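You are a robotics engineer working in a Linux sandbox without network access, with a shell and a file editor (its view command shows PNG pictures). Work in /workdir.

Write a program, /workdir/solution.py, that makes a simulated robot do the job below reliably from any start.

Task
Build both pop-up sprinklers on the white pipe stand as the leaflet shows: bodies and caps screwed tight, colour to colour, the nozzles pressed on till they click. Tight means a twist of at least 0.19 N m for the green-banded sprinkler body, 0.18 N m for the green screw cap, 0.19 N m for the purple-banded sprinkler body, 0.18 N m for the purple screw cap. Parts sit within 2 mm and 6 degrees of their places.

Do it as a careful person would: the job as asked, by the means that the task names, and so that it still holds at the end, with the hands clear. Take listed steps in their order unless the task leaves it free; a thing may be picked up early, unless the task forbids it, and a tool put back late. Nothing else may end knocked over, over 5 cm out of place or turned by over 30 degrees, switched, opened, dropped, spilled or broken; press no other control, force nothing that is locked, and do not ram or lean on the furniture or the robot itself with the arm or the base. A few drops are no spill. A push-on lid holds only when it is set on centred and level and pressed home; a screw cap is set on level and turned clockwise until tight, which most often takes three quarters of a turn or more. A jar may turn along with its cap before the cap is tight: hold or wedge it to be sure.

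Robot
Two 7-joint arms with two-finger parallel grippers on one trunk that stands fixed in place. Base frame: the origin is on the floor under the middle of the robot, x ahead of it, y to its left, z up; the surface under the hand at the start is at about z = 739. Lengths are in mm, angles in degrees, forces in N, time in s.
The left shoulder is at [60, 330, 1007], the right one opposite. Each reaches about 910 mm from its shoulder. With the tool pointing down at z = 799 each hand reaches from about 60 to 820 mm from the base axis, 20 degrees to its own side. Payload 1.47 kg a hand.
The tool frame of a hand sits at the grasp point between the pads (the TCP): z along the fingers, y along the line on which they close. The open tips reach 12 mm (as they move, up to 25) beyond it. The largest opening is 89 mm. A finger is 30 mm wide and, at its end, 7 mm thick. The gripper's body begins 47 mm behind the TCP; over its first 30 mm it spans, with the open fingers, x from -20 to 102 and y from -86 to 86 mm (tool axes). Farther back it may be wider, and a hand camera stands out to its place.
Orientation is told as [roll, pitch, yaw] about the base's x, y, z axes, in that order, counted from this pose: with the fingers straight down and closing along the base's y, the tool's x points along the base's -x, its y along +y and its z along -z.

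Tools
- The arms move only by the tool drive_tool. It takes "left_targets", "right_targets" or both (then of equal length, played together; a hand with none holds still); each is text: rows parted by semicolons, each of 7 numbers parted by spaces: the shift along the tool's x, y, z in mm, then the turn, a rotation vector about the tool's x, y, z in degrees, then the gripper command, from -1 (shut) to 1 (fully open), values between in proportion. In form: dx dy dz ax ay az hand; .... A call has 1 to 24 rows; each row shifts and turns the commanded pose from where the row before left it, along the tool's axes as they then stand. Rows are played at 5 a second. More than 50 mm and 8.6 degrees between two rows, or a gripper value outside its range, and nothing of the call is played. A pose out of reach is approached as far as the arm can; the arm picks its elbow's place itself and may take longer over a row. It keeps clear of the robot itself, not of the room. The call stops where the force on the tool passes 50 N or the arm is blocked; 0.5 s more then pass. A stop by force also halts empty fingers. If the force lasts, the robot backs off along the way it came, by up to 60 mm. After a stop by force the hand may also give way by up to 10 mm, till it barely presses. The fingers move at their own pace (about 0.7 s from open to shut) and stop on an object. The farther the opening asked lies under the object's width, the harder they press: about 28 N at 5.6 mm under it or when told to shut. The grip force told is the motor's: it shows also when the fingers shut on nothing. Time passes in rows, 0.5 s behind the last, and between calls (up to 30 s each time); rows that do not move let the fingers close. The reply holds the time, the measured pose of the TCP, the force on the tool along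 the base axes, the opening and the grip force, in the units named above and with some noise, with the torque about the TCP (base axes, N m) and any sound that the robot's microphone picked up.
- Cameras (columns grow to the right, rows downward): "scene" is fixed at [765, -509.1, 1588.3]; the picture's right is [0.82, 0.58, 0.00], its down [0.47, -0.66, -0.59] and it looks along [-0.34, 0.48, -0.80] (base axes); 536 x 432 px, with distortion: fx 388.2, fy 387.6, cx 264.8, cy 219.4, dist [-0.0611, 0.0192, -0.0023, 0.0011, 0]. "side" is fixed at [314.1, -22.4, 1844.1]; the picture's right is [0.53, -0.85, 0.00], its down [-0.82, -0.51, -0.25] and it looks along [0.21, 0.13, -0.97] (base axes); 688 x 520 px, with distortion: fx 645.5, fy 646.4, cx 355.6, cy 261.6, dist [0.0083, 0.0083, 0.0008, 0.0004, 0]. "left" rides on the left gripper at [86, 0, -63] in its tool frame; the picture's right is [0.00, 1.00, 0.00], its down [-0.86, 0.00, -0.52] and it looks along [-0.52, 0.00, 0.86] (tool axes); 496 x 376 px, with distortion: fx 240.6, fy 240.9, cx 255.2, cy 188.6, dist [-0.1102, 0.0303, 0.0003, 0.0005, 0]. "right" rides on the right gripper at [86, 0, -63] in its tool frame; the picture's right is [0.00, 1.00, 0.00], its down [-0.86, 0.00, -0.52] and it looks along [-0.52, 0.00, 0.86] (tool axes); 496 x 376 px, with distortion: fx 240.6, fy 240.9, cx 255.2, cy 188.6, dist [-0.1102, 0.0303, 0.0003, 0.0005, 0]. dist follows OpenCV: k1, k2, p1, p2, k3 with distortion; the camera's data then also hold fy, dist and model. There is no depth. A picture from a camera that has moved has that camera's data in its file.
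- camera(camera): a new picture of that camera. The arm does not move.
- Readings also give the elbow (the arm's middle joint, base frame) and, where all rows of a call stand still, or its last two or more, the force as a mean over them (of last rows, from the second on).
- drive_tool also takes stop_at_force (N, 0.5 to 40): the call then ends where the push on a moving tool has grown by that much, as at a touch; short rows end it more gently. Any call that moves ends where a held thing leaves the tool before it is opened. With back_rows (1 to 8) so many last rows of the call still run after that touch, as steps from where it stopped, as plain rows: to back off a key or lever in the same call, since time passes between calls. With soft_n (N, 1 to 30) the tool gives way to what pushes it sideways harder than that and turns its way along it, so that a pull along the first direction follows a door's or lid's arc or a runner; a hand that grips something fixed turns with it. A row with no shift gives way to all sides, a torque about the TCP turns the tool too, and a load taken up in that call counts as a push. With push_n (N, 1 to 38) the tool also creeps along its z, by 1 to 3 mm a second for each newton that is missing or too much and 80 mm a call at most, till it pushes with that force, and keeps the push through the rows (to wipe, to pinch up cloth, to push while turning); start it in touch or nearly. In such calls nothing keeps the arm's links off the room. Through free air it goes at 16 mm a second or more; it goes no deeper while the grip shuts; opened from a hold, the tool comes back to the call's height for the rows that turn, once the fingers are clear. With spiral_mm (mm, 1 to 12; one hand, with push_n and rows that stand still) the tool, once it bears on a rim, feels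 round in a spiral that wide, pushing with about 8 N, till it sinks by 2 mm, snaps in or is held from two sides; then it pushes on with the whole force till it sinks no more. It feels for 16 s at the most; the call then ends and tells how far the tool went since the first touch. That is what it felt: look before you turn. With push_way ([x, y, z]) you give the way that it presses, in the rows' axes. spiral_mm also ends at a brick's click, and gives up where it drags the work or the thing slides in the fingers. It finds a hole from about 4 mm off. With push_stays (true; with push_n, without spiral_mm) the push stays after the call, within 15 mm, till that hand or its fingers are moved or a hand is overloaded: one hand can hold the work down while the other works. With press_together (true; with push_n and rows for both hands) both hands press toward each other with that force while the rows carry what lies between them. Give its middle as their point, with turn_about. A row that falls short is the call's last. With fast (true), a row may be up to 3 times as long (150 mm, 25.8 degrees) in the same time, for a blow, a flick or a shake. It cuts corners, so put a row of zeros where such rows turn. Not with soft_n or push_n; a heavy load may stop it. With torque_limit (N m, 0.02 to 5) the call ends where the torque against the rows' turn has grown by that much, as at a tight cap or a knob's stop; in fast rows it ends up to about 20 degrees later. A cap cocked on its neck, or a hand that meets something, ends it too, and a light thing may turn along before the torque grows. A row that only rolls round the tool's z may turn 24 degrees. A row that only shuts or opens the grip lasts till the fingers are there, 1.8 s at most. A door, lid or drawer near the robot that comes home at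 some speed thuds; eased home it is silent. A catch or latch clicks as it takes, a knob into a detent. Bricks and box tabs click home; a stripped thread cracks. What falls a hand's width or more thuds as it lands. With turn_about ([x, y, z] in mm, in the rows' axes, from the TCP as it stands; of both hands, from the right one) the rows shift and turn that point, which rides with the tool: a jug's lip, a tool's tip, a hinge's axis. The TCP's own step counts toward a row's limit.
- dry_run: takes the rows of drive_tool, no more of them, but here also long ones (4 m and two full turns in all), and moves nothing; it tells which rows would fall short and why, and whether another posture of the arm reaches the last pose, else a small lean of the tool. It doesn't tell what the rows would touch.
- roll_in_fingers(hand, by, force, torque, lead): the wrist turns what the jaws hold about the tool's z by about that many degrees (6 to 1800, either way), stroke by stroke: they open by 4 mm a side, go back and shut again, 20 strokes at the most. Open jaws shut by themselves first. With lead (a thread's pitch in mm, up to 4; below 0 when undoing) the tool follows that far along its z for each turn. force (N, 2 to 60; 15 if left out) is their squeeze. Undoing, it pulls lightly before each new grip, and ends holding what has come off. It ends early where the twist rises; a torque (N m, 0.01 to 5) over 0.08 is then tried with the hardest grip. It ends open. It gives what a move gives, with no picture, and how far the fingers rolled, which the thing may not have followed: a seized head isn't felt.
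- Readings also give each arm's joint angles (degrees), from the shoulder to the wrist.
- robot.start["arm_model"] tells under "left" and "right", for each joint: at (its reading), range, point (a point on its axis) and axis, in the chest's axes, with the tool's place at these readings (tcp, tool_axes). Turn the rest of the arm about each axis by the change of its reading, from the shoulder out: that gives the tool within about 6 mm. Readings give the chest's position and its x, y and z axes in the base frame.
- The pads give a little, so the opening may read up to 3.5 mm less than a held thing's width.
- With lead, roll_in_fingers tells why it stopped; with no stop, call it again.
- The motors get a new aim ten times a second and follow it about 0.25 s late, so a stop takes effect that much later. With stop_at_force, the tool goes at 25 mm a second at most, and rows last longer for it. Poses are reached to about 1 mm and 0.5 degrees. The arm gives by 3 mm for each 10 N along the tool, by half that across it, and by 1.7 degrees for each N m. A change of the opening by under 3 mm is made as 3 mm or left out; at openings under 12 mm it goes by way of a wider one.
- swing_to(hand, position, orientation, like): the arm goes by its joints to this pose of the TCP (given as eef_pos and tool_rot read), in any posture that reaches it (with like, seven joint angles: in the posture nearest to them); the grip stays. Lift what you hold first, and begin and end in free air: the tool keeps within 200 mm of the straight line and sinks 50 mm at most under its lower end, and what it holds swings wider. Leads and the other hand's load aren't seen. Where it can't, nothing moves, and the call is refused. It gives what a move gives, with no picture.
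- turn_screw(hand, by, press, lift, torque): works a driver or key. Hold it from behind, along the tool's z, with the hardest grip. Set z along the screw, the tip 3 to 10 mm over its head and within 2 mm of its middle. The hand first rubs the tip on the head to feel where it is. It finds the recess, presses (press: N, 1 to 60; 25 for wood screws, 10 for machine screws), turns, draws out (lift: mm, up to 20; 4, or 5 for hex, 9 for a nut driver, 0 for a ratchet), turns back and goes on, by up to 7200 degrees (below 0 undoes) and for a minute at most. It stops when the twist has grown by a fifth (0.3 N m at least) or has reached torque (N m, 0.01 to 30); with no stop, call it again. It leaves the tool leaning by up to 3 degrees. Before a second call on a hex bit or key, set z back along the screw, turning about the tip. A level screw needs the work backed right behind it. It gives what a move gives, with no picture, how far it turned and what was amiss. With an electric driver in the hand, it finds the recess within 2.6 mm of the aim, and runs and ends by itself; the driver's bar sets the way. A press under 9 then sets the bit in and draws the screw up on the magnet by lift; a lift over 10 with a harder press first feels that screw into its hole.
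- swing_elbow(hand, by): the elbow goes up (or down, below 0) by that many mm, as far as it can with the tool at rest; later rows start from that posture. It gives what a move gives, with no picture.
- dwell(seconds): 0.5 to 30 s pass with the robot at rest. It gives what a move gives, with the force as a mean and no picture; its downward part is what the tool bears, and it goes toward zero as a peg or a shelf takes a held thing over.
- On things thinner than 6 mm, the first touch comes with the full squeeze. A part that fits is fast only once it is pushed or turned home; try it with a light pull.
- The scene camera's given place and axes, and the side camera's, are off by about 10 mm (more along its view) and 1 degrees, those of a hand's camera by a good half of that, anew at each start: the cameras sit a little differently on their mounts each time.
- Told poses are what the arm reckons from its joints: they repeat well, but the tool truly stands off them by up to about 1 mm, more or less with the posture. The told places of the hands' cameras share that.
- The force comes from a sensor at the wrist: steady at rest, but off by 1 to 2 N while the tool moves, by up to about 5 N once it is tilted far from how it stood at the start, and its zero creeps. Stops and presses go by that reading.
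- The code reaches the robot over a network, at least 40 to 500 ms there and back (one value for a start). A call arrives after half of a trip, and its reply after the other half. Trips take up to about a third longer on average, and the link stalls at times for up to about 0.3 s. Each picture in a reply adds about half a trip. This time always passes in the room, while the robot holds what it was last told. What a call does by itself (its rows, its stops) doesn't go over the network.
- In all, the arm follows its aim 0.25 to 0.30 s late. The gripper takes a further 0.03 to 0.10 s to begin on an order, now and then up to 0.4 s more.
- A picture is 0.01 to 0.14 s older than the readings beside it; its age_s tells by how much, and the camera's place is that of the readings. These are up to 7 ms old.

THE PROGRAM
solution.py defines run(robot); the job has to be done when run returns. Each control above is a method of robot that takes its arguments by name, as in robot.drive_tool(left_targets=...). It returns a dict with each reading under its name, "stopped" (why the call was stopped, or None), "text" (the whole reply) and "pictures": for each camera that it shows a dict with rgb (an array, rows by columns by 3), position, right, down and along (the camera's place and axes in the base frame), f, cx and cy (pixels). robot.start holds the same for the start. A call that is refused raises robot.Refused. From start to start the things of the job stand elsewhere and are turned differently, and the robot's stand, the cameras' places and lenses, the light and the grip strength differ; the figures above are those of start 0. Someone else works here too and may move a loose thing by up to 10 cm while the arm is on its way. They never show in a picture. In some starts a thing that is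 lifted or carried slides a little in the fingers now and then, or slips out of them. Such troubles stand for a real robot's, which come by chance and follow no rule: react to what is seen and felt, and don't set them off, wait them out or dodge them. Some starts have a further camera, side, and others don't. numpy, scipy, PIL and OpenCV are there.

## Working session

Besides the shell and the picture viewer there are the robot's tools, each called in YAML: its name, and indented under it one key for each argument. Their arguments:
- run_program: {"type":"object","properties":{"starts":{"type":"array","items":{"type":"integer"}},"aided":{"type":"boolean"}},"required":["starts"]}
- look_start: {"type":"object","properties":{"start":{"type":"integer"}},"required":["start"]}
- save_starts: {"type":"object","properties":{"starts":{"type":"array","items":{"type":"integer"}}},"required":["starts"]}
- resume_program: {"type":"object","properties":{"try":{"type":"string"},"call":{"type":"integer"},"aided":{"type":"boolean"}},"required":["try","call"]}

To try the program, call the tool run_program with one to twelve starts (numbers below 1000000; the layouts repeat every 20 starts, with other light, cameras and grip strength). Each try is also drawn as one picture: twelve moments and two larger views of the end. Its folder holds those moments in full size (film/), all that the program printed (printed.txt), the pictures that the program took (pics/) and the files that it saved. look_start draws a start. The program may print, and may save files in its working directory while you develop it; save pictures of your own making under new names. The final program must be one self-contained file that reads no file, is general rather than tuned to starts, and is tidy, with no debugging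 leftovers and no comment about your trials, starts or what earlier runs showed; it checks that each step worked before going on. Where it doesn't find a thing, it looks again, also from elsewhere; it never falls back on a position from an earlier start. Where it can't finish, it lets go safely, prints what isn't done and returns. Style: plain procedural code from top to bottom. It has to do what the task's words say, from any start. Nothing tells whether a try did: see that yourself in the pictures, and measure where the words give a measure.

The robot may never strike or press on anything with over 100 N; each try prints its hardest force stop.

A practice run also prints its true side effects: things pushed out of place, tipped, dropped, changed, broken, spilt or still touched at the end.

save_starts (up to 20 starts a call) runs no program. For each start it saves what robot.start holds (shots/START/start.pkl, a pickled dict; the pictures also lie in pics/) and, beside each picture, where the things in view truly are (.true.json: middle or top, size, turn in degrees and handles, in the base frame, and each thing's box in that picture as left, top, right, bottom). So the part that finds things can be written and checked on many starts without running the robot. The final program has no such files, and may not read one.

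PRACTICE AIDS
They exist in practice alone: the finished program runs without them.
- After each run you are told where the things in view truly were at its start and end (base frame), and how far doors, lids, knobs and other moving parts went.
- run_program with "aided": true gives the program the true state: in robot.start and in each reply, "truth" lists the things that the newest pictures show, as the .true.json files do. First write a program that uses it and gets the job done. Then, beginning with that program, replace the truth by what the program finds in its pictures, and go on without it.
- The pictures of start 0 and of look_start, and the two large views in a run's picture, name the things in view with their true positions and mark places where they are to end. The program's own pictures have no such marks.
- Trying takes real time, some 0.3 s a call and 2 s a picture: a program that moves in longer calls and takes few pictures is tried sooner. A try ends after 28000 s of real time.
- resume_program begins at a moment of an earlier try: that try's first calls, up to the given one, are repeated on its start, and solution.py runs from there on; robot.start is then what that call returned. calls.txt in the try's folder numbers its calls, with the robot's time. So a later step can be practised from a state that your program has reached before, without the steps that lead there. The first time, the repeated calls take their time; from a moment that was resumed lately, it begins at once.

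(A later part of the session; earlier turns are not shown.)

```bash
cd /workdir && cat src/a_head.py src/b_model.py src/c_motion.py
```

```text
"""Builds the two pop-up sprinklers on the pipe stand.

Lengths are in mm, angles in degrees, forces in N and torques in N m.  A hand's pose is the
vector [x, y, z, yaw, lean, tilt]: yaw is where its camera side points, tilt lifts that side,
and lean tips the line on which the fingers close.  A part's pose is its foot and its axis.
"""
from contextlib import suppress
from functools import cache, partial
from itertools import product
from types import SimpleNamespace

import cv2
import numpy as np
from numpy.linalg import norm
from scipy import ndimage
from scipy.spatial import KDTree
from scipy.spatial.distance import cdist
from scipy.spatial.transform import Rotation

HANDS = ('left', 'right')
SIDE = {'left': 1, 'right': -1}
SHOULDER = {hand: np.array([60., 330. * SIDE[hand], 1007.]) for hand in HANDS}
PARKED = {hand: np.array([494., 634 * SIDE[hand], 1090, 35 * SIDE[hand], 0, 0]) for hand in HANDS}
UPPER_ARM, FOREARM, WRIST = np.array([[52.5, 0, 293], [-77.5, 0, 342.5], [-76, 0, 246.8]])
WIDE_OPEN = 88.7
UP = np.array([0., 0., 1.])

world = SimpleNamespace()


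class Retry(Exception):
    """Things are not as expected, so the step has to begin again."""


# ---------------------------------------------------------------- the kit

# The parts of a sprinkler in the leaflet's order, and how high over the table their feet come to sit.
SEATS = {'post': 0, 'body': 42, 'stem': 58, 'spring': 61.5, 'seal': 121, 'cap': 118, 'filter': 136.5, 'nozzle': 150.4}
STEPS = list(SEATS)[1:]
TALLER = {'green': 0, 'purple': 35}
TIGHT = 0.19


# Every part is a stack of tubes: (outer radius, bore radius, from, to, colour).
def body_tubes(length, colour):
    return [(18.2, 10.4, 0, 20, 'dark'), (18.2, 0, 20, 44, colour), (18.2, 0, 44, length - 10, 'dark'),
            (17.85, 16.25, length - 10, length, 'dark')]


def stem_tubes(length):
    return [(15, 0, 1, 3, 'grey'), (8.3, 0, 3, length - 7, 'grey'), (7, 4.8, length - 7, length, 'grey')]


def spring_tubes(length):
    return [(11.2, 9.4, 0, 1, 'wire'), (11.2, 0, 1, length - 1, 'wire'), (11.2, 9.4, length - 1, length, 'wire')]


def cap_tubes(colour):
    return [(22.75, 19, 0.5, 15.8, colour), (21.06, 12.53, 17.9, 18, colour)]


def nozzle_tubes(colour):
    return [(10.25, 7.6, 0, 11.4, colour), (10.25, 0, 11.4, 13.4, colour), (10.25, 0, 13.4, 16.3, colour),
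            (9.5, 2.25, 16.9, 17, colour)]


SEAL_TUBES = [(15.5, 8.9, 0, 6, 'light'), (18, 0, 6, 8, 'light'), (12, 8.9, 8, 14, 'light')]
FILTER_TUBES = [(3, 0, 0, 0.1, 'wire'), (4.3, 0, 3, 20, 'wire'), (6.7, 3.15, 20, 22, 'white')]

# The stand as rods (foot, axis, tubes) about the middle between its posts.
POSTS = {'green': -60., 'purple': 60.}
CROSS_PIPE = [(16, 0, -82, -58, 'dark'), (13.4, 0, -58, -26, 'light'), (16.3, 0, -26, 26, 'light'),
              (13.4, 0, 26, 58, 'light'), (16, 0, 58, 82, 'dark')]
MAIN_PIPE = [(16.3, 0, -86, -36, 'light'), (13.4, 0, -36, 36, 'light'), (16.3, 0, 36, 86, 'light')]
PIPES = [((0, 0, 16.4), (1, 0, 0), MAIN_PIPE), ((-115, 0, 16.4), (0, 1, 0), CROSS_PIPE),
         ((115, 0, 16.4), (0, 1, 0), CROSS_PIPE + [(7.5, 0, 82, 112, 'yellow')])]
HOLDER_RODS = [((-30, 0, 12), UP, [(8, 0, 0, 26, 'wood')]), ((30, 0, 12), UP, [(9, 5, 0, 12, 'grey')]),
               *[((0, y, 12), (1, 0, 0), [(0, 0, -60, 0, 'wood'), (0, 0, 0, 60, 'wood')]) for y in (-25, 25)],
               *[((x, 0, 12), (0, 1, 0), [(0, 0, -25, 25, 'wood')]) for x in (-60, 60)]]


def post_tubes(colour):
    return [(17, 0, 34, 42, colour), (9.86, 0, 42, 50.8, 'grey'), (8, 6.08, 52.9, 53, 'grey')]


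# Edges of a finger that its camera sees, from the pad's face and the tip: start, end, sample count.
FINGER_EDGES = [((13, 2.5, 1), (13, 6, 1), 5), ((16.24, 6.8, -4), (16.24, 6.8, -14), 8),
                ((9, 0, -1.43), (-9, 0, -1.43), 10), ((-14.08, 0, -7), (-14.08, 0, -28), 14),
                ((7, 8.8, -10.38), (7, 11.5, -10.38), 3), ((8.06, 13.85, -18), (8.06, 13.85, -33), 10)]
# A camera's mount, found from these sharp edges, is corrected by this for the rounding of the real ones.
ROUNDED_EDGES = (0, 0.63, -0.25, 0.35, 0, 0)


def rod_patches(rods):
    """Points just under the outer skin of the tubes, with their colour."""
    patches = []
    for foot, axis, tubes in rods:
        for radius, _, low, high, colour in tubes:
            ring = spin('z', np.arange(0, 360, 30))[:, :, 0] * (radius - 1.5)
            rings = [ring + height * UP for height in np.arange(high, low, -6)
                     if not any(other[0] > radius and other[2] < height < other[3] for other in tubes)]
            if radius and colour and rings:
                patches.append((np.vstack(rings) @ frame_along(axis).T + foot, colour))
    return patches


def sheet(width, front, back):
    """Points of a rectangle whose front and back edges are given as (y, z)."""
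    across, along = grid(0.5, 1 / int(6 + width / 20), 2).T
    return np.c_[across * width, np.outer(0.5 - along, front) + np.outer(0.5 + along, back)]


def border(width, front, back):
    """Points along the sides and the front of a level rectangle."""
    corners = [(-width / 2, back, 0), (-width / 2, front, 0), (width / 2, front, 0), (width / 2, back, 0)]
    return np.vstack([np.linspace(start, end, 100) for start, end in zip(corners, corners[1:])])


def make_kind(name, rods=(), sheets=(), **more):
    patches = rod_patches(rods) + list(sheets)
    return SimpleNamespace(**{'name': name, 'role': name.split()[-1], 'rods': rods, 'patches': patches,
                              'bulk': np.vstack([points for points, _ in patches]), 'rests': [(0, 0)], 'propped': [],
                              'yaws': range(0, 360, 4), 'around': None, 'unlike': 'any', **more})


def part_kind(name, tubes, holds):
    """A part, with the heights at which it is gripped when it is upright, lying and upside down.

    Its rests, as height of the foot and pitch of the axis, are upright, lying, and on a holder or upside down.
    After a fall it may also be propped up by something else.
    """
    profile = np.array([(radius, height) for radius, _, low, high, _ in tubes for height in (low, high)])
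    radius, length = profile.max(0)
    pitches = np.radians(np.arange(181))
    feet = (profile @ [np.sin(pitches), -np.cos(pitches)]).max(0)
    lying = 81 + np.argmin((feet + length / 2 * np.cos(pitches))[81:100])
    rests = [(0, 0), (feet[lying], lying), (12, 0) if 'spring' in name else (length, 180)]
    propped = [(feet[pitch], pitch) for pitch in (20, 66, 78, 102, 114)] + [(12, 0), (feet[lying] + 12, lying)]
    return make_kind(name, [((0, 0, 0), UP, tubes)], tubes=tubes, radius=radius, length=length, holds=holds,
                     rests=rests, propped=propped)


def make_kit():
    """For each colour, the kinds of its parts by their role."""
    shared, kit = [part_kind('seal', SEAL_TUBES, (14.3, 8, 8)), part_kind('filter', FILTER_TUBES, (20, 20, 6))], {}
    for colour, size, tip in (('green', 'short', 'yellow'), ('purple', 'tall', 'red')):
        extra = TALLER[colour]
        kinds = [part_kind('post', post_tubes(colour), ()),
                 part_kind(f'{colour} body', body_tubes(85 + extra, colour), (65.5 + extra, 65.5 + extra, 8)),
                 part_kind(f'{size} stem', stem_tubes(99 + extra), (85.5 + extra, 85.5 + extra, 8)),
                 part_kind(f'{size} spring', spring_tubes(59.5 + extra), (55 + extra, 55 + extra, 8)),
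                 part_kind(f'{colour} cap', cap_tubes(colour), (8.5, 16, 2)),
                 part_kind(f'{tip} nozzle', nozzle_tubes(tip), (9.5, 17, -1))]
        kit[colour] = {kind.role: kind for kind in kinds + shared}
    return kit


def make_props():
    on_top, off_top = (np.vstack([border(1400 - 2 * way * gap, way * gap, 750) for gap in (4, 15, 40)]) for way in (1, -1))
    return SimpleNamespace(
        table=make_kind('table', sheets=[(on_top, 'top')], around=off_top, unlike='top', yaws=np.arange(-115, -65, 0.5)),
        leaflet=make_kind('leaflet', sheets=[(sheet(410, (5, 6), (40, 55)), 'light')],
                          bulk=sheet(430, (-2, 0), (193, 270)), around=border(440, -7, 0), yaws=range(-140, -40)),
        holder=make_kind('holder', HOLDER_RODS, [(sheet(110, (-20, 12), (20, 12)), 'wood')],
                         bulk=np.r_[sheet(122, (-26, 12), (26, 12)), sheet(76, (-8, 38), (8, 38))],
                         around=np.r_[border(140, -35, 35), border(140, 35, -35)], unlike='wood'))


def seat(colour, role):
    return SEATS[role] + TALLER[colour] * (SEATS[role] > 100)


def stack(colour, shown=SEATS):
    """The tubes of a post and of the parts on it; those not shown have no colour and only hide the others."""
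    return [(outer, inner, low + seat(colour, role), high + seat(colour, role), role in shown and tint)
            for role in world.fitted[colour] for outer, inner, low, high, tint in world.kit[colour][role].tubes]


def stack_height(colour):
    return max(tube[3] for tube in stack(colour))


def stand_kind():
    return make_kind('stand', PIPES + [((x, 0, 0), UP, stack(colour)) for colour, x in POSTS.items()])

# ---------------------------------------------------------------- reach and clearance

def wrap(angle):
    return (angle + 180) % 360 - 180


def heading(vector):
    return np.degrees(np.arctan2(vector[1], vector[0]))


def spin(axis, angle):
    """Rotation matrices about the x, y or z axis."""
    return Rotation.from_rotvec(np.multiply.outer(np.radians(angle), np.eye(3)['xyz'.index(axis)])).as_matrix()


def axes(pose):
    return Rotation.from_euler('ZXY', [pose[3], pose[4], -pose[5]], degrees=True).as_matrix() * [1, -1, -1]


def shifted(pose, shift):
    return pose + np.r_[shift, 0, 0, 0]


def reading(hand, name):
    return np.array(world.readings[f'{hand}_{name}'], float)


def pose_of(place, tool_axes):
    return np.r_[place, Rotation.from_matrix(tool_axes * [1, -1, -1]).as_euler('ZXY', degrees=True) * [1, 1, -1]]


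def hand_pose(hand):
    told = Rotation.from_euler('xyz', reading(hand, 'tool_rot'), degrees=True).as_matrix()
    return pose_of(reading(hand, 'eef_pos'), told * [-1, 1, -1])


def pose_at(hand, joints):
    """The hand's pose at these joint angles."""
    place, turn = SHOULDER[hand], np.eye(3)
    for axis, angle, link in zip('zyzyzyz', joints, (0 * UP, 0 * UP, UPPER_ARM, FOREARM, 0 * UP, WRIST, 0 * UP)):
        turn = turn @ spin(axis, angle if axis == 'y' else -SIDE[hand] * angle)
        place = place + turn @ link
    return pose_of(place, turn * [-1, -1, 1])


def opening_of(hand):
    return float(reading(hand, 'gripper_width'))


def load_of(hand):
    return world.load if world.load and world.load.hand == hand else None


def to_polar(hand, pose):
    """A pose as the shoulder sees it: distance, bearing, height, yaw from that bearing, lean, tilt."""
    away = pose[:2] - SHOULDER[hand][:2]
    return np.r_[norm(away), heading(away), pose[2], wrap(pose[3] - heading(away)), pose[4:]]


def from_polar(hand, polar):
    place = SHOULDER[hand] + polar[0] * spin('z', polar[1])[:, 0]
    return np.r_[place[:2], polar[2], polar[1] + polar[3], polar[4:]]


def posture(hand, pose):
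    """Joint angles with the elbow up and no joint near its limit, or None if there are none."""
    roll = to_polar(hand, pose)[3]
    q7 = np.tile(np.arange(-72, 73, 3.) - roll, 2)
    branch = np.repeat([1, -1], len(q7) // 2)
    wrist = (axes(pose) * [-1, -1, 1]) @ spin('z', -q7)
    span = pose[:3] - wrist @ WRIST - SHOULDER[hand]
    bend = ((span ** 2).sum(1) - UPPER_ARM @ UPPER_ARM - FOREARM @ FOREARM) / (2 * norm(UPPER_ARM) * norm(FOREARM))
    q4 = heading(FOREARM[::2]) - heading(UPPER_ARM[::2]) + np.degrees(np.arccos(np.clip(bend, -1, 1)))
    in_forearm = spin('y', -q4) @ UPPER_ARM + FOREARM
    in_wrist = np.einsum('nij,ni->nj', wrist, span)
    flex = in_forearm[:, 2] / np.hypot(in_wrist[:, 0], in_wrist[:, 2])
    q6 = wrap(heading([in_wrist[:, 2], -in_wrist[:, 0]]) + branch * np.degrees(np.arccos(np.clip(flex, -1, 1))))
    forearm = wrist @ spin('y', -q6)
    q5 = wrap(180 * (in_forearm[:, 0] < 0) - heading(np.einsum('nij,ni->jn', forearm, span)))
    upper = forearm @ spin('z', -q5) @ spin('y', -q4)
    sign = np.where(upper[:, 2, 0] <= 0, 1, -1)
    q2 = sign * np.degrees(np.arccos(np.clip(upper[:, 2, 2], -1, 1)))
    joints = np.c_[heading(sign * upper[:, :2, 2].T), q2, heading(sign * upper[:, 2, :2].T * [[-1], [1]]), q4, q5, q6, q7]
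    elbow_drop = abs(upper[:, 2, 1])
    fine = ((abs(flex) < 1) & (elbow_drop < 0.5) & (q4 > 36) & (q4 < 166)
            & (abs(q5) < 110) & (q6 > -60) & (q6 < 165) & (abs(q7) < 163))
    if abs(roll) > 166 or not fine.any():
        return None
    best = joints[fine][np.argmin((elbow_drop + abs(q5) / 300)[fine])]
    best[::2] *= -SIDE[hand]
    return best


def tip_length(opening):
    """How far the finger tips reach beyond the TCP."""
    return np.sqrt(55 ** 2 - (opening / 2 - 8.9) ** 2) - 30.04


def hand_boxes(opening):
    """Low and high corners of boxes around one half of the hand, in its own axes, finger first."""
    pad, tip = opening / 2, tip_length(opening)
    return np.array([[[-15, pad, tip - 12], [16.5, pad + 7.5, tip + 1]],
                     [[-15, pad, tip - 58], [16.5, pad + 15, tip - 10]],
                     [[-20, 0, -80], [20, pad + 42, tip - 57]],
                     [[-40, 0, -175], [40, 66, -74]],
                     [[20, 0, -110], [103, 22, -47]],
                     [[-55, 0, -300], [55, 55, -175]]])


def ground_gaps(pose, opening):
    """Height of each of the hand's boxes over the table."""
    rise = axes(pose)[2]
    rise[1] = -abs(rise[1])
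    return pose[2] + (hand_boxes(opening) * rise).min(1).sum(1) - world.table


def clearance(pose, opening, obstacles, load=None):
    """Least distance from the hand, and from the part that it carries, to the obstacle points."""
    local = (obstacles - pose[:3]) @ axes(pose)
    local = local[(abs(local - [0, 0, -90]) < [170, 140, 260]).all(1)]
    boxes = hand_boxes(opening)
    folded = np.c_[local[:, 0], abs(local[:, 1]), local[:, 2]][:, None]
    beyond = np.maximum(boxes[:, 0] - folded, folded - boxes[:, 1])
    gap = (norm(np.maximum(beyond, 0), axis=2) + np.minimum(beyond.max(2), 0)).min(initial=40)
    if load is not None:
        along = (local - load.foot) @ load.turn[:, 2]
        aside = norm(np.cross(local - load.foot, load.turn[:, 2]), axis=1) - load.kind.radius
        past = np.maximum(-along, along - load.kind.length)
        gap = np.hypot(np.maximum(aside, 0), np.maximum(past, 0)).min(initial=gap)
    return min(gap, ground_gaps(pose, opening)[2:].min())


def room(hand, pose, opening, obstacles, load=None):
    """The clearance of the hand and the forearm; far below zero where the arm cannot or must not go.

    The wrist's housing stands out sideways, so it hangs lower the more the hand is tilted.
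    """
    joints = posture(hand, pose)
    if joints is None or SIDE[hand] * pose[1] < -280:
        return -99
    wrist = (axes(pose) * [-1, -1, 1]) @ spin('z', SIDE[hand] * joints[6])
    forearm = pose[:3] - (WRIST + np.outer([0, 70, 140], spin('y', -joints[5])[:, 2])) @ wrist.T
    if forearm[0, 0] < 215 and SIDE[hand] * forearm[0, 1] < 0:
        return -99
    around = min(cdist(obstacles, forearm).min(initial=200), forearm[0, 2] - world.table + 20)
    return min(clearance(pose, opening, obstacles, load), around - 60 - abs(pose[5]))


def sweep(hand, start, end, step=35):
    """Poses, a row apart, that lead round the shoulder from one polar pose to another."""
    change = abs(end - start)
    way = norm([change[0], np.radians(change[1]) * max(start[0], end[0]), change[2]])
    turn = abs((end - start)[[1, 3]].sum()) + change[4:].sum()
    return [from_polar(hand, polar) for polar in np.linspace(start, end, int(max(way / step, turn / 8.3)) + 2)]


def raised(hand, polar, height, level):
    """That polar pose lifted to a height, pointing down if asked, and drawn in as far as the reach needs."""
    polar = np.r_[polar[:2], max(polar[2], height), polar[3], polar[4:] * (not level)]
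    for distance in np.linspace(polar[0], 470, 16):
        polar[0] = distance
        if posture(hand, from_polar(hand, polar)) is not None:
            break
    return polar


def hover(load):
    """The gap to keep under a load, which may slide in the fingers."""
    return 12 + 0.15 * load.kind.length


def safe_height(load):
    """How high the TCP goes for the fingers and their load to pass over all parts, wherever these stand."""
    tallest = max(135, *map(stack_height, POSTS))
    return world.table + tallest + max(45, norm(load.foot) + hover(load) + 5 if load else 0)


def access(hand, pose, opening, obstacles, load=None):
    """The least room at a pose and on the way down to it."""
    least, end = room(hand, pose, opening, obstacles, load), to_polar(hand, pose)
    if least < 0:
        return least
    way = sweep(hand, raised(hand, end, safe_height(load), False), end)[:-1]
    return min(least, *(room(hand, step, opening, obstacles, load) for step in way))


def route(hand, goal):
    """The ends of the legs of the lowest way up, across and down that keeps clear of everything known."""
    obstacles, options = obstacle_points(), []
    start, end = to_polar(hand, hand_pose(hand)), to_polar(hand, goal)
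    for height in safe_height(load_of(hand)) + np.arange(0, 200, 30):
        corners = [raised(hand, start, height, False), raised(hand, start, height, True),
                   raised(hand, end, height, True), raised(hand, end, height, False), end]
        spare = min(clearance(pose, opening_of(hand), obstacles, load_of(hand)) - 18
                    for pair in zip(corners, corners[1:4]) for pose in sweep(hand, *pair))
        options.append((spare, corners))
        if spare >= 0:
            break
    return max(options, key=lambda option: option[0])[1]


# ---------------------------------------------------------------- moving

def drive(hand, poses, **options):
    """Plays one row for each step from pose to pose, beginning where the hand stands; tells if they were cut short."""
    command = np.clip(2 * world.opening[hand] / WIDE_OPEN - 1, -1, 1)
    rows = []
    for before, after in zip(poses, poses[1:]):
        turn = Rotation.from_matrix(axes(before).T @ axes(after)).as_rotvec(degrees=True)
        row = np.r_[(after - before)[:3] @ axes(before), turn, command]
        rows.append(' '.join(f'{value:.3f}' for value in row))
    for first in range(0, len(rows), 24):
        reply = world.robot.drive_tool(**{f'{hand}_targets': ';'.join(rows[first:first + 24])}, **options)
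        world.readings.update(reply)
        world.clicked |= 'snap' in reply['text'] or 'click' in reply['text']
        dev_drive(hand, reply, options)  #DEV
        check_hold()
        if reply['stopped']:
            return True
    return False


def check_hold():
    if world.load and opening_of(world.load.hand) < world.load.width - 5:
        name, world.load, world.doubt = world.load.kind.name, None, True
        raise Retry(f'the {name} has left the fingers')


def move(hand, goal, step=30, **options):
    """Goes to a near pose in a straight line."""
    start = hand_pose(hand)
    change = np.r_[goal[:3] - start[:3], wrap(goal[3:] - start[3:])]
    count = int(max(norm(change[:3]) / step, abs(change[3:]).sum() / 8)) + 1
    return drive(hand, np.linspace(start, start + change, count + 1), **options)


def nudge(hand, shift, step=30):
    move(hand, shifted(hand_pose(hand), shift), step)


def tare(hand):
    world.tare = [reading(hand, 'ft_force'), reading(hand, 'ft_torque')] @ axes(hand_pose(hand))


def felt(hand):
    """The force and the torque on the tool since it was tared."""
    return [reading(hand, 'ft_force'), reading(hand, 'ft_torque')] - world.tare @ axes(hand_pose(hand)).T


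def settle(hand, goal, tolerance):
    """Takes out what the finger tips, or the foot of their load, miss a pose by, unless they touch something."""
    point = world.load.foot if world.load else 20 * UP
    for _ in range(8):
        here = hand_pose(hand)
        miss = (goal - here)[:3] + (axes(goal) - axes(here)) @ point
        if norm(miss * [1, 1, 0.6]) < tolerance or norm(felt(hand)[0]) > 3:
            break
        nudge(hand, 0.6 * miss)


def grip(hand, opening):
    world.opening[hand] = min(opening, WIDE_OPEN)
    drive(hand, [hand_pose(hand)] * 2)
    return opening_of(hand)


def swing(hand, goal):
    """Goes to a pose by the joints, a piece at a time while the way is clear.  The arm ends in its usual posture."""
    end, obstacles = posture(hand, goal), obstacle_points()
    for _ in range(10):
        start = reading(hand, 'joint angles')
        if end is None or arrived(hand, goal) and abs(end - start).max() < 45:
            break
        way = np.linspace(start, end, int(abs(end - start).max() / 2) + 2)[:31]
        poses = [pose_at(hand, joints) for joints in way]
        if min(clearance(pose, opening_of(hand), obstacles, load_of(hand)) for pose in poses) < 10:
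            break
        angles = Rotation.from_matrix(axes(poses[-1]) * [-1, 1, -1]).as_euler('xyz', degrees=True)
        try:
            world.readings.update(world.robot.swing_to(hand=hand, position=poses[-1][:3].tolist(),
                                                       orientation=angles.tolist(), like=way[-1].tolist()))
        except world.robot.Refused:
            drive(hand, poses)
            log('SWING BY ROWS', start.round(), way[-1].round(), reading(hand, 'joint angles').round())  #DEV
        check_hold()
    return arrived(hand, goal)


def arrived(hand, goal):
    miss = hand_pose(hand) - goal
    return norm(miss[:3]) < 6 and norm(wrap(miss[3:])) < 3


def follow_route(hand, goal):
    """Goes up, across and down to a pose; tells whether the hand got there."""
    for corner in route(hand, goal):
        for _ in range(4):
            if not arrived(hand, from_polar(hand, corner)):
                drive(hand, sweep(hand, to_polar(hand, hand_pose(hand)), corner))
        if not arrived(hand, from_polar(hand, corner)):
            log('FELL SHORT', hand, from_polar(hand, corner).round(), hand_pose(hand).round(), reading(hand, 'joint angles'), world.readings['stopped'])  #DEV
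            return False
    return True


def park(hand):
    """Takes the hand aside and unwinds its arm."""
    if wound_up(hand) or not arrived(hand, PARKED[hand]):
        follow_route(hand, PARKED[hand])
        if not swing(hand, PARKED[hand]):
            raise Retry(f'the {hand} arm did not get aside')


def wound_up(hand):
    """Whether the shoulder or the forearm has turned nearly to its limit."""
    return abs(reading(hand, 'joint angles')[[0, 4]]).max() > 140


def lift_elbow(hand):
    """Raises an elbow that has sagged to one side."""
    away, elbow = (reading(hand, name) - SHOULDER[hand] for name in ('eef_pos', 'elbow'))
    if abs(np.cross(away, elbow)[2]) > 160 * norm(away[:2]):
        before = reading(hand, 'joint angles')  #DEV
        with suppress(world.robot.Refused):
            world.readings.update(world.robot.swing_elbow(hand=hand, by=300))
        log('ELBOW', before, reading(hand, 'joint angles'))  #DEV


def travel(hand, goal):
    """Takes the hand to any pose, after the other one has gone aside; a wound-up arm is unwound on the way."""
    park(HANDS[hand == 'left'])
    if not wound_up(hand) and follow_route(hand, goal):
        lift_elbow(hand)
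    if wound_up(hand) or not arrived(hand, goal):
        log('UNWIND', reading(hand, 'joint angles'))  #DEV
        park(hand)
        swing(hand, from_polar(hand, raised(hand, to_polar(hand, goal), PARKED[hand][2], True)))
        if not follow_route(hand, goal):
            raise Retry(f'the {hand} arm did not get there')


def carry(goal):
    """Takes the load to a pose, gently and low over the table where there is such a way."""
    hand, corners = world.load.hand, low_way(world.load, goal)
    park(HANDS[hand == 'left'])
    way = [hand_pose(hand)] + [pose for leg in zip(corners, corners[1:]) for pose in sweep(hand, *leg, 12)[1:]]
    for first in range(0, len(way), 16):
        if wound_up(hand) or drive(hand, way[first:first + 17]):
            break
    if not arrived(hand, goal) or wound_up(hand):
        log('HIGH CARRY', len(corners))  #DEV
        travel(hand, goal)
```

```bash
cd /workdir && cat dev/st.py; cat src/z_dev.py; head -3 runs/031_start97/steps.txt; head -5 runs/031_start97/log.txt | cut -c1-200
```

```text
import sys,re
run,name=sys.argv[1:3]; a=int(sys.argv[3]) if len(sys.argv)>3 else 0; b=int(sys.argv[4]) if len(sys.argv)>4 else 99999; step=int(sys.argv[5]) if len(sys.argv)>5 else 1
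L=[l for l in open(f'/workdir/runs/{run}/steps.txt') if name in l and a<=int(l[1:l.index(']')])<=b]
for l in L[::step]:
    n=re.findall(r'-?\d+\.?\d*',l); print(n[0],'p',*n[1:4],'y',round(float(n[4])),'F',*n[7:10],'T',*n[10:13],'w',n[13])


import pickle, time
np.set_printoptions(suppress=True, linewidth=200, legacy='1.25')
dev = SimpleNamespace(truth={}, n=0, aim=np.zeros(3), t0=time.time())
def log(*a): print(f"[{world.readings['time_s']:.0f} p{dev.n}]", *a, file=open('log.txt', 'a'))
def dev_note(T):
    for t in T or []:
        old = dev.truth.setdefault(t['name'], [])
        two = t['name'] in ('wiper seal', 'nozzle filter', 'wooden parts holder')
        near = [o for o in old if norm(np.subtract(o['centre'], t['centre'])) < 3 and abs(o['tilt'] - t['tilt']) < 3] if 'tilt' in t else []
        if world.load and all(x in t['name'] for x in world.load.kind.name.split()):
            c = carried(); d = t['centre'] - placed(c, c.kind.length / 2 * UP)
            if norm(d) < 40:
                tilt = np.degrees(np.arccos(c.turn[2, 2]))
                if norm(d) > 2.2 or abs(tilt - t['tilt']) > 1.6: log('  TRUTH load off', (d @ axes(hand_pose(c.hand))).round(1), 'tilt', t['tilt'], round(tilt, 1))
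                continue
        if not near:
            if len(old) > two: log('  TRUTH', t['name'], t['centre'], t.get('yaw'), t.get('tilt'), t.get('foot_top_z'))
            old.append(t)
def dev_start(): dev_note(world.robot.start.get('truth'))
def dev_view(hand, reply):
    dev.n += 1; dev_note(reply.get('truth'))
    d = lambda t: t and dict(name=t.kind.name, **{k: v for k, v in vars(t).items() if k != 'kind'})
    pic = dict(reply['pictures'][hand]); pic['rgb'] = cv2.imencode('.png', pic['rgb'])[1]
    pickle.dump(dict(hand=hand, pic=pic, truth=reply.get('truth'), last={k: v for k, v in world.readings.items() if k not in ('pictures', 'truth')},
                     mount=world.mount, table=world.table, tone=world.tone, fitted=world.fitted, load=d(world.load), stand=d(world.stand), leaflet=d(world.leaflet),
                     loose=[d(t) for t in world.loose], rim=getattr(world, 'rim', None), clutter=np.packbits(world.clutter), top=np.packbits(getattr(world, 'top', world.clutter))), open(f'v{dev.n:03d}.pkl', 'wb'))
def dev_drive(hand, reply, options):
    more = [l for l in reply['text'].split('\n') if not l.startswith(('left', 'right', 'chest', 'time_s', 'stopped', 'truth', 'stops so', 'hardest'))]
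    if more or reply['stopped']: log('  >>', (reply['stopped'] or '')[:200], str(more)[:200], options, opening_of(hand))
def dev_found(tag, thing):
    c = placed(thing, getattr(thing.kind, 'length', 0) / 2 * UP)
    e = min([norm((c - t['centre'])[:2]) for n, T in dev.truth.items() if all(x in n for x in thing.kind.name.split()) for t in T], default=-1)
    log('  ', tag, thing.kind.name, c.round(), thing.rest[1], 'score', round(float(thing.score), 2), round(thing.support, 2), round(thing.merit, 2), 'err', round(e, 1), 'BAD' if e > 4 else '')
def dev_step(hand, aim):
    if aim is not None: dev.aim = aim
    print(f"[{world.readings['time_s']:.0f}]", world.load.kind.name, (carried().foot - [*dev.aim[:2], world.table]).round(1), hand_pose(hand)[3:].round(1), felt(hand)[0].round(1), felt(hand)[1].round(2), opening_of(hand), file=open('steps.txt', 'a'))
[190] green body [-0.1 -0.6 20.8] [43.  -0.4 -0.2] [ 0.3 -0.1  0. ] [ 0.03  0.05 -0.  ] 37.2
[190] green body [-0.3 -0.2 19.5] [43.  -0.3 -0.2] [ 0.4 -0.1 -0.1] [ 0.02  0.07 -0.  ] 37.2
[191] green body [-0.3 -0.2 18.5] [43.  -0.3 -0.1] [0.2 0.1 0.2] [-0.    0.02 -0.01] 37.2
[16 p2] mount left [(array([-1.98,  1.37,  4.85, -0.76, -0.19,  0.09]), 0.98)]
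[76 p10] mount right [(array([-1.74,  1.11, -4.96, -0.31, -0.24, -0.13]), 1.0)]
[120 p16] adjust [-0.07  0.58 -0.14  0.34  0.02 -0.06  0.26  0.14 -0.22  0.08 -0.07  0.11  0.56]
[120 p16]    survey green body [473. 217. 760.] 90 score 0.47 0.87 1.47 err 1.5 
[120 p16]    survey purple body [ 676. -413.  760.] 90 score 0.7 0.81 1.51 err 1.2 
```

```bash
cd /workdir && cat src/g_plan.py src/f_survey.py
```

```text
# ---------------------------------------------------------------- choosing grips

SLACK = 14
TILTS = (0, 8, -8, 16, -16, 28, -28, 35, -35, 45, -45, 55, 62)


def upright(thing):
    return thing.turn[2, 2] > 0.5


def lying(thing):
    return abs(thing.turn[2, 2]) < 0.5


def in_hand(thing, pose):
    """A part in the axes of a hand whose pads have centred it."""
    axis = thing.turn[:, 2] @ axes(pose)
    return changed(thing, foot=(thing.foot - pose[:3]) @ axes(pose) * [1, 0, 1], turn=spin('y', heading(axis[[2, 0]])))


def carried():
    """The part in the hand, in the base frame."""
    pose = hand_pose(world.load.hand)
    return changed(world.load, foot=pose[:3] + axes(pose) @ world.load.foot, turn=axes(pose) @ world.load.turn)


def slant(load):
    """The tilt at which the hand holds its load upright."""
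    return heading(load.turn[[2, 0], 2] * [-1, 1])


def can_stand(load):
    return abs(slant(load)) < 70


def holding(load, foot, yaw):
    """The pose that stands the load on that foot; a load that the hand cannot stand up is laid on its side."""
    pose = np.array([0, 0, 0, yaw, 0, slant(load) - (0 if can_stand(load) else np.copysign(90, slant(load)))])
    return shifted(pose, foot - axes(pose) @ load.foot)


def off_table(pose, opening):
    return shifted(pose, max(0, 0.5 - ground_gaps(pose, opening)[0]) * UP)


def laid(load, spot, yaw):
    """The pose that sets the load down on a spot of the table, and the part as it then rests."""
    rest = load.kind.rests[not can_stand(load)]
    foot = np.r_[spot, world.table + rest[0]]
    pose = holding(load, foot, yaw)
    turn = spin('z', heading(axes(pose) @ load.turn[:, 2])) @ spin('y', rest[1])
    return pose, changed(load, rest=rest, foot=foot, turn=turn)


def grasp(thing, tilt, yaw, share=1):
    """The pose that grips a part at that share of its usual height, and the load that this gives.

    A part that lies low is taken with the low corner of the pads.
    """
    kind = thing.kind
    if lying(thing):
        yaw += wrap(2 * (heading(thing.turn[:, 2]) - yaw)) / 2
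    from_above = upright(thing) and (kind.role != 'seal' or tilt == 0)
    hold = share * kind.holds[0 if from_above else 1 if lying(thing) else 2]
    width = 2 * max(radius for radius, _, low, high, _ in kind.tubes if low - 5.5 < hold < high + 5.5)
    point, pose = placed(thing, hold * UP), np.array([0., 0, 0, yaw, 0, tilt])
    for aside in -np.sign(tilt) * np.arange(11):
        pose[:3] = point - axes(pose) @ [aside, 0, tip_length(width) - 5.5]
        if ground_gaps(pose, width)[0] > 1.5:
            break
    pose = off_table(pose, width)
    return pose, changed(in_hand(thing, pose), width=width, hold=hold)


def over_post(load, colour, yaw, aside):
    """The pose that holds the load over a post, so far aside that the camera sees past it."""
    foot = post(colour).foot + (stack_height(colour) + hover(load)) * UP
    return holding(load, foot - aside * spin('z', yaw)[:, 0], yaw)


def work_yaws(hand, load, colour):
    """The longest clockwise run of yaws at which the hand can bring its load onto a post."""
    foot, obstacles = post(colour).foot, obstacle_points()
    obstacles = obstacles[norm((obstacles - foot)[:, :2], axis=1) > 25]
    runs = [[]]
    for yaw in heading(foot - SHOULDER[hand]) + np.arange(147, -148, -21):
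        low, opening = holding(load, foot + seat(colour, load.kind.role) * UP, yaw), load.width + SLACK
        if room(hand, low, opening, obstacles) > 5 and all(
                access(hand, over_post(load, colour, yaw, aside), opening, obstacles, load) > 5 for aside in (0, 25)):
            runs[-1].append(yaw)
        else:
            runs.append([])
    return max(runs, key=len)


def can_fit(hand, load, colour):
    return can_stand(load) and len(work_yaws(hand, load, colour)) > 3 * (load.kind.role in ('body', 'cap'))


def free_room():
    """How far each cell lies from the nearest thing or edge of the table."""
    return ndimage.distance_transform_edt(vacant_cells([world.stand, *world.loose]), CELL)


def skimming(load, polar, obstacles):
    """A polar pose at the least height that leaves room round the hand and its load, and how far the load could fall."""
    pose = from_polar(load.hand, polar)
    ground = world.table - (placed(load, load.kind.bulk) @ axes(pose)[2]).min()
    for fall in hover(load) + np.arange(8, 240, 20):
        lifted = raised(load.hand, polar * [1, 1, 0, 1, 1, 1], ground + fall, False)
        if abs(lifted[0] - polar[0]) > 30:
            break
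        if room(load.hand, from_polar(load.hand, lifted), load.width, obstacles, load) > hover(load):
            return lifted, fall
    return polar, np.inf


def low_way(load, goal):
    """Polar poses that lead to the goal so that a load that slipped out would fall least far, and onto bare table."""
    hand, obstacles, free, best = load.hand, obstacle_points(), free_room(), (np.inf, [])
    start, end = to_polar(hand, hand_pose(hand)), to_polar(hand, goal)
    for bend in sorted(grid(2, 1, 2), key=norm):
        middle, risk, corners = (start + end) / 2 + np.r_[bend * [70, 9], 0, 0, 0, 0], 0, [start]
        for pose in sweep(hand, start, middle, 20) + sweep(hand, middle, end, 20)[1:]:
            polar, fall = skimming(load, to_polar(hand, pose), obstacles)
            risk += 30 + fall + 3 * max(40 - lookup(free.T, (pose[:2] - CORNER) / CELL), 0)
            height = max(corners[-1][2], polar[2])
            corners += [raised(hand, place, height, False) for place in (corners[-1], polar) if place[2] < height - 5]
            corners.append(polar)
            if risk >= best[0]:
                break
        else:
            best = risk, corners + [end]
    return best[1]


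def staging(hand, load, colour, origin):
    """A free spot where the hand can set its load down for the hand that works best at the post, and a yaw for it.

    A part that is laid on its side keeps far from the table's edge, and leaves room for a grip that stands it up.
    """
    foot, obstacles = post(colour).foot, obstacle_points()
    fitter = min(HANDS, key=lambda other: abs(norm((foot - SHOULDER[other])[:2]) - 470))
    free, inland = free_room()[::9, ::9], ndimage.distance_transform_edt(world.top, CELL)[::9, ::9]
    spots = np.argwhere(free > 45) * 9 * CELL + CORNER
    safety = 10 * np.minimum(free, 90) + 4 * np.minimum(inland, 120 if can_stand(load) else 250)
    costs = norm(spots - origin[:2], axis=1) + norm(spots - foot[:2], axis=1) - safety[free > 45]
    spots = [spot for spot in spots[np.argsort(costs)] if 340 < norm(spot - SHOULDER[fitter][:2]) < 620
             and norm(spot - SHOULDER[hand][:2]) < 720 and SIDE[fitter] * spot[1] > -230]
    best = 6, None
    for spot, turn in product(spots[:80], (0, 35, -35, 70, -70, 110, -110, 145, -145)):
        yaw = heading(spot - SHOULDER[hand][:2]) + turn
        pose, part = laid(load, spot, yaw)
        gap = access(hand, off_table(pose, load.width), load.width + SLACK, obstacles, load)
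        if lying(part) and gap > best[0]:
            next_grip, _ = grasp(part, 55, heading(-part.turn[:, 2]))
            gap = min(gap, max(access(other, next_grip, load.width + SLACK, obstacles) for other in HANDS))
        if gap > best[0]:
            best = gap, (spot, yaw)
        if best[0] > 20:
            break
    return best[1]


def goes_direct(hand, thing, load, colour):
    """Whether a grip also serves at the post.  Parts that are pressed or screwed go on at a slant only if they must."""
    if abs(slant(load)) > 1 and load.kind.role not in ('stem', 'spring', 'filter'):
        if not upright(thing) or any(can_fit(other, grasp(thing, 0, 0)[1], colour) for other in HANDS):
            return False
    return can_fit(hand, load, colour)


def grip_options(thing):
    """All grips of a part with their costs, each for setting it down on the way and for going straight to the post."""
    turns, shares = ((0, 180), (1, 0.7, 0.45, 0.2)) if lying(thing) else (range(0, 360, 15), [1])
    for hand, tilt, turn, share in product(HANDS, TILTS, turns, shares):
        pose, load = grasp(thing, tilt, heading(thing.turn[:, 2]) + turn, share)
        distance, _, _, roll, _, _ = to_polar(hand, pose)
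        release, _ = laid(load, (0, 0), 0)
        fall = max(-ground_gaps(release, load.width)[0], 0)
        repeats = sum(norm(np.r_[(pose - old)[:3], wrap(pose - old)[3:]]) < 25 for old in world.tried)
        cost = (15 * (tilt != 0) + (tilt ** 2 + release[5] ** 2) / 45 + (abs(roll) + abs(distance - 480)) / 20
                + 100 * (1 - share) + 60 * repeats)
        if abs(slant(load)) < 156:
            yield cost + (100 if can_stand(load) else 400) + 20 * fall, False, hand, pose, share, load
        if share == 1 and can_stand(load):
            yield cost, True, hand, pose, share, load


def plan(thing, colour):
    """The hand and the grip to pick a part with, and whether it then goes straight to its post."""
    obstacles, works, best = obstacle_points(thing), {}, (np.inf, None)
    for cost, direct, hand, pose, share, load in sorted(grip_options(thing), key=lambda option: option[0]):
        key = direct, hand, round(slant(load)), share
        if cost >= best[0] or not works.get(key, True):
            continue
        gap = access(hand, pose, load.width + SLACK, obstacles)
        cost += max(14 - gap, 0) ** 2
        if gap < 1 or cost >= best[0]:
            continue
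        if key not in works:
            works[key] = goes_direct(hand, thing, load, colour) if direct else staging(hand, load, colour, thing.foot)
        if works[key]:
            best = cost, (hand, (pose[5], pose[3], share), direct)
    if best[1] is None:
        world.doubt = True
        raise Retry(f'no hand can get at the {thing.kind.name}')
    log('PLAN', thing.kind.name, thing.foot.round(), round(best[0]), best[1])  #DEV
    return best[1]


# ---------------------------------------------------------------- keeping track of the table

# Where the left hand looks from, as x, y, yaw and tilt; the right one mirrors it.
LOOKOUTS = [(640, 470, 15, 31), (640, 150, 0, 31), (400, 160, 0, 31), (370, 160, -165, 15), (400, 480, 0, 31),
            (370, 480, 165, 15)]
SEARCH_ORDER = ('body', 'cap', 'nozzle', 'stem', 'seal', 'holder', 'spring', 'filter')


def lookouts(hand, shift=0):
    return [np.array([x - shift, (y + 2 * shift) * SIDE[hand], 1070, yaw * SIDE[hand], 0, tilt], float)
            for x, y, yaw, tilt in LOOKOUTS]


def calibrate(hand):
    """Finds how the hand's camera sits on its mount, against another background if need be."""
    results = []
    for pose in lookouts(hand):
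        travel(hand, pose)
        grip(hand, 20)
        narrow = take_view(hand)
        grip(hand, WIDE_OPEN)
        views = [take_view(hand), narrow]
        results.append((*mount_from_fingers(views), views))
        if results[-1][1] > 0.88:
            break
    log('mount', hand, [(result[0].round(2), result[1].round(2)) for result in results])  #DEV
    world.mount[hand], _, world.finger_views[hand] = max(results, key=lambda result: result[1])


def adjust(views):
    """Refines the cameras' mounts and the table's height till the fingers and the solid things fit in all views."""
    def mount(view, values):
        return values[6 * HANDS.index(view.hand):][:6]

    def fingers(view, values):
        return axes(view.pose), view.pose[:3], mount(view, values) - ROUNDED_EDGES

    def resting(view, index, values):
        thing, (x, y, yaw) = things[index], values[13 + 3 * index:][:3]
        return spin('z', yaw) @ thing.turn, np.r_[thing.foot[:2] + [x, y], values[12] + thing.rest[0]], mount(view, values)

    things = [world.stand] + [thing for thing in world.loose if thing.kind.role in SEARCH_ORDER[:5]]
    sightings = 6 * [(*finger_sighting(view)[:2], partial(fingers, view)) for view in sum(world.finger_views.values(), [])]
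    sightings += [(view, partial(outline, thing.kind.rods), partial(resting, view, index))
                  for view in views for index, thing in enumerate(things)]
    start = np.r_[world.mount['left'], world.mount['right'], world.stand.foot[2], np.zeros(3 * len(things))]
    values, _ = fit(sightings, start, np.full(len(start), 3), (3, 3, 2, 2, 1.5, 1.5))
    log('adjust', (values - start)[:13].round(2))  #DEV
    world.mount, world.table = dict(zip(HANDS, values[:12].reshape(2, 6))), values[12]
    for index, thing in enumerate(things):
        thing.turn, thing.foot, _ = resting(views[0], index, values)


def obstacle_points(without=None):
    boxes = np.argwhere(world.clutter[::4, ::4]) * 4 * CELL + CORNER
    return np.vstack([np.c_[boxes, np.full(len(boxes), world.table + height)] for height in (40, 100)]
                     + [skin(thing) for thing in (world.stand, world.leaflet, *world.loose) if thing and thing is not without])


def find_stand(views):
    stands = search(stand_kind(), (0, 0), layers(views), count=4)
    return max((rated(stand, views, (5, 5, 10, 0.01, 0.01, 3)) for stand in stands), key=lambda stand: stand.merit)


def layers(views):
    return cache(partial(colour_layer, views))


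def table_only(view):
    """Blanks the floor, the leaflet and the sprinklers out of a view's colours."""
    masked = changed(view, free=cv2.fillPoly(np.zeros_like(view.free), [np.int32(project(view, world.rim))], 1))
    for thing in (world.leaflet, *map(post, POSTS)):
        cover(masked, skin(thing))
    colours_of(view)[masked.free == 0] = 0
    return view


def post(colour, shown=SEATS):
    """A post of the stand with the parts on it, as a thing."""
    return changed(world.stand, kind=make_kind('post', [((0, 0, 0), UP, stack(colour, shown))]),
                   foot=np.r_[placed(world.stand, (POSTS[colour], 0, 0))[:2], world.table])


def loose_kinds(role):
    if role == 'holder':
        return [world.props.holder] * 2
    return [world.kit[colour][role] for colour in POSTS if role not in world.fitted[colour]]


def matches(role, views, layer, region=True, propped=False):
    """For each loose thing of a role, its best matches at the places that the known things leave free, or on them."""
    known = [thing for thing in (world.stand, *world.loose) if (role, thing.kind.role) != ('spring', 'holder')]
    vacant, found = (world.top if propped else vacant_cells(known)) & region, {}
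    for name, kind in {kind.name: kind for kind in loose_kinds(role)}.items():
        rests = kind.rests + (kind.propped if propped else [])
        things = [thing for rest in rests for thing in search(kind, rest, layer, vacant, 4)]
        least = min(max(thing.score for thing in things) - 0.25, 0.35)
        found[name] = [rated(thing, views) for thing in things if thing.score > least]
    dev.found = sum(found.values(), [])  #DEV
    return [found[kind.name] for kind in loose_kinds(role)]


def best_apart(choices):
    """One good match from each list, no two of them in one place, with the highest merit in all."""
    picks = [[thing for thing in things if thing and thing.merit > 0.8] for things in product(*[some + [None] for some in choices])]
    return max((things for things in picks if len(things) < 2 or KDTree(skin(things[0])).query(skin(things[1]))[0].mean() > 12),
               key=lambda things: sum(thing.merit for thing in things))


def find_all(role, views, layer):
    """The loose things of a role.  One that is missing is sought apart from its twin, and then on top of other things."""
    choices, found = [[] for _ in loose_kinds(role)], []
    for propped in (False, False, True):
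        if len(found) < len(choices):
            more = matches(role, views, layer, vacant_cells([world.leaflet, *found]), propped)
            choices = [old + new for old, new in zip(choices, more)]
            found = best_apart(choices)
    return found


def survey():
    """Looks over the whole table, each time from other places, and finds everything on it."""
    views = []
    for hand in HANDS:
        if hand not in world.finger_views:
            calibrate(hand)
        for pose in lookouts(hand, (0, 30, -20)[world.surveys % 3]):
            if posture(hand, pose) is not None:
                views.append(look_from(hand, pose))
        world.tone[hand] = table_tone([view for view in views if view.hand == hand])
    world.stand = find_stand(views)
    if not world.surveys:
        adjust(views)
    layer = layers(views)
    before_robot = footprint(np.array(list(product((0, world.stand.foot[0]), (-400, 400)))))
    table, = search(world.props.table, (0, 0), layer, region=before_robot)
    world.rim = placed(table, np.r_[border(1390, 5, 375), border(-1390, 745, 375)])
    top = footprint(world.rim)
    world.leaflet, = search(world.props.leaflet, (0, 0), layer, ndimage.minimum_filter(top, 30))
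    top &= ~footprint(skin(world.leaflet))
    views = [table_only(view) for view in views]
    layer = layers(views)
    world.clutter = ndimage.maximum_filter(ndimage.minimum_filter((layer(0)[COLOURS.index('bare')] < 100) & top, 20), 34)
    world.top, world.loose = ndimage.maximum_filter(top, 9), []
    for role in SEARCH_ORDER:
        world.loose += find_all(role, views, layer)
        [dev_found('survey', thing) for thing in world.loose if thing.kind.role == role]  #DEV
    if len(world.loose) < sum(len(loose_kinds(role)) for role in SEARCH_ORDER): log('MISSING, found', [thing.kind.name for thing in world.loose])  #DEV
    unknown = (layer(0)[COLOURS.index('any')] > 150) & (free_room() > 9)
    world.clutter |= ndimage.maximum_filter(ndimage.minimum_filter(unknown, 2), 8)
    if not world.surveys:
        adjust(views)
    log('table', round(world.table, 1), 'stand', world.stand.foot.round(1), round(world.stand.score, 2), round(world.stand.support, 2))  #DEV
    world.surveys, world.doubt, world.post_views = world.surveys + 1, False, []


def find(kind, colour):
    """The loose part of that kind that lies nearest to the post of that colour."""
    for _ in range(4):
        found = [thing for thing in world.loose if thing.kind is kind]
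        if found and not world.doubt:
            return min(found, key=lambda thing: norm(thing.foot - post(colour).foot) - norm(thing.foot - world.stand.foot))
        survey()
    raise RuntimeError(f'the {kind.name} is nowhere to be seen')


def viewpoints(hand, target, yaw):
    """Two poses at a safe height that see the target from different sides, the last one near that yaw."""
    obstacles, poses = obstacle_points(), []
    for tilt, turn, rise in product((0, 15, -15, 30, 45), range(-180, 180, 30), (0, 60)):
        pose = np.array([0., 0, 0, yaw + turn, 0, tilt])
        ahead, _, along = axes(pose).T
        line = target - 35 * ahead * bool(world.load)
        pose[:3] = line + along * (safe_height(world.load) + rise - line[2]) / along[2]
        if room(hand, pose, opening_of(hand) if world.load else WIDE_OPEN, obstacles, world.load) > 18:
            poses.append((abs(tilt) + rise / 2, pose[:3] + 86 * ahead - 63 * along, pose))
    if not poses:
        raise Retry(f'the {hand} hand cannot look there')
    _, camera, last = min(poses, key=lambda option: option[0] + abs(option[2][3] - yaw) / 10)
    return min(poses, key=lambda option: option[0] - min(norm(option[1] - camera), 145))[2], last


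def look(hand):
    """A picture in which the fingers and their load count as hidden."""
    view = cover_fingers(take_view(hand))
    if load_of(hand):
        follow_load(view)
        cover(view, placed(carried(), world.load.kind.bulk * [1.2, 1.2, 1]))
    return view


def look_from(hand, pose):
    travel(hand, pose)
    if not load_of(hand) and world.opening[hand] < WIDE_OPEN:
        grip(hand, WIDE_OPEN)
    return look(hand)


def presence(thing, views):
    """How much of a thing's place is not bare in the best of the views; 1 if none of them sees that place."""
    colour = COLOURS.index('wood' if thing.kind.role in ('holder', 'spring') else 'any')
    points = placed(thing, np.vstack([points for points, _ in thing.kind.patches]))
    samples = [lookup(colours_of(view), project(view, points)).mean(0) for view in views]
    return max((sample[colour] / sample[-1] for sample in samples if sample[-1] > 0.4), default=1)


def inspect(hand, target, yaw):
    """Two views of a place, after making sure that the things round it still are where they were."""
    views = [look_from(hand, pose) for pose in viewpoints(hand, target, yaw)]
    near = [thing for thing in (world.stand, *world.loose) if norm((thing.foot - target)[:2]) < 250]
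    log('  near', min([(round(float(presence(thing, views)), 2), thing.kind.name) for thing in near], default=0))  #DEV
    for thing in near:
        if presence(thing, views) < 0.3:
            world.doubt = True
            world.loose = [other for other in world.loose if other is not thing]
            raise Retry(f'the {thing.kind.name} is not where it was')
    return views


def inspect_post(hand, colour, yaw):
    """Two views of the top of a post, in which the stand is found anew, since work on it may shift it."""
    views = inspect(hand, post(colour).foot + stack_height(colour) * UP, yaw)
    before = world.stand  #DEV
    world.stand = found_anew(world.stand, views)
    log('  stand', (world.stand.foot - before.foot).round(1), round(world.stand.merit, 2))  #DEV
    if world.stand.merit < 0.9:
        world.doubt = True
        raise Retry('the stand is not where it was')
    return views
```

```bash
cd /workdir && cat > /tmp/s1.py <<'E'
import re,glob
import numpy as np
for name,off in (('body',0),('cap',1)):
  out=[];rim=[]
  for f in sorted(glob.glob('runs/02[1-9]_*/steps.txt')+glob.glob('runs/031_*/steps.txt')):
    for col in ('green','purple'):
        L=[[float(x) for x in re.findall(r'-?\d+\.?\d*',l)] for l in open(f) if f'{col} {name}' in l]
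        L=[l for l in L if l[3]>35]
        for a,b in zip(L,L[1:]):
            if abs(a[4]-b[4])>15 and b[0]-a[0]<5:
                out.append(round(a[3]-off*35*(col=='purple'),1)); break
            if a[9]>2.9 and b[3]>a[3]-0.4: rim.append(round(a[3]-off*35*(col=='purple'),1))
  print(name,sorted(out)); print(np.histogram(rim,bins=np.arange(int(min(rim)),max(rim)+1,1)))
E
python3 /tmp/s1.py
```

```text
body [46.2, 46.8, 47.1, 47.2, 47.2, 47.2, 47.2, 47.3, 47.3, 47.3, 47.3, 47.3, 47.3, 47.4, 47.4, 47.4, 47.4, 47.4, 47.4, 47.5, 47.5, 47.5, 47.5, 47.5, 47.5, 47.6, 47.6, 47.6, 47.6, 47.6, 47.6, 47.6, 47.6, 47.6, 47.6, 47.6, 47.6, 47.6, 47.6, 47.6, 47.6, 47.7, 47.7, 47.7, 47.7, 47.7, 47.7, 47.7, 47.7, 47.7, 47.7, 47.8, 47.8, 47.8, 47.9, 47.9, 47.9, 47.9, 48.1, 49.1, 49.5, 50.0]
(array([ 2, 14,  1, 12,  8,  1,  0,  2]), array([46., 47., 48., 49., 50., 51., 52., 53., 54.]))
cap [124.7, 125.6, 125.7, 125.8, 125.9, 125.9, 125.9, 125.9, 125.9, 125.9, 125.9, 126.0, 126.0, 126.0, 126.0, 126.0, 126.0, 126.1, 126.1, 126.1, 126.1, 126.1, 126.1, 126.1, 126.1, 126.1, 126.1, 126.1, 126.1, 126.1, 126.1, 126.2, 126.2, 126.2, 126.2, 126.2, 126.2, 126.2, 126.2, 126.2, 126.2, 126.2, 126.2, 126.3, 126.3, 126.3, 126.3, 126.3, 126.3, 126.3, 126.3, 126.3, 126.3, 126.3, 126.3, 126.3, 126.3, 126.4, 126.4, 126.4, 126.5, 126.9]
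(array([ 2, 20]), array([125., 126., 127.]))
```

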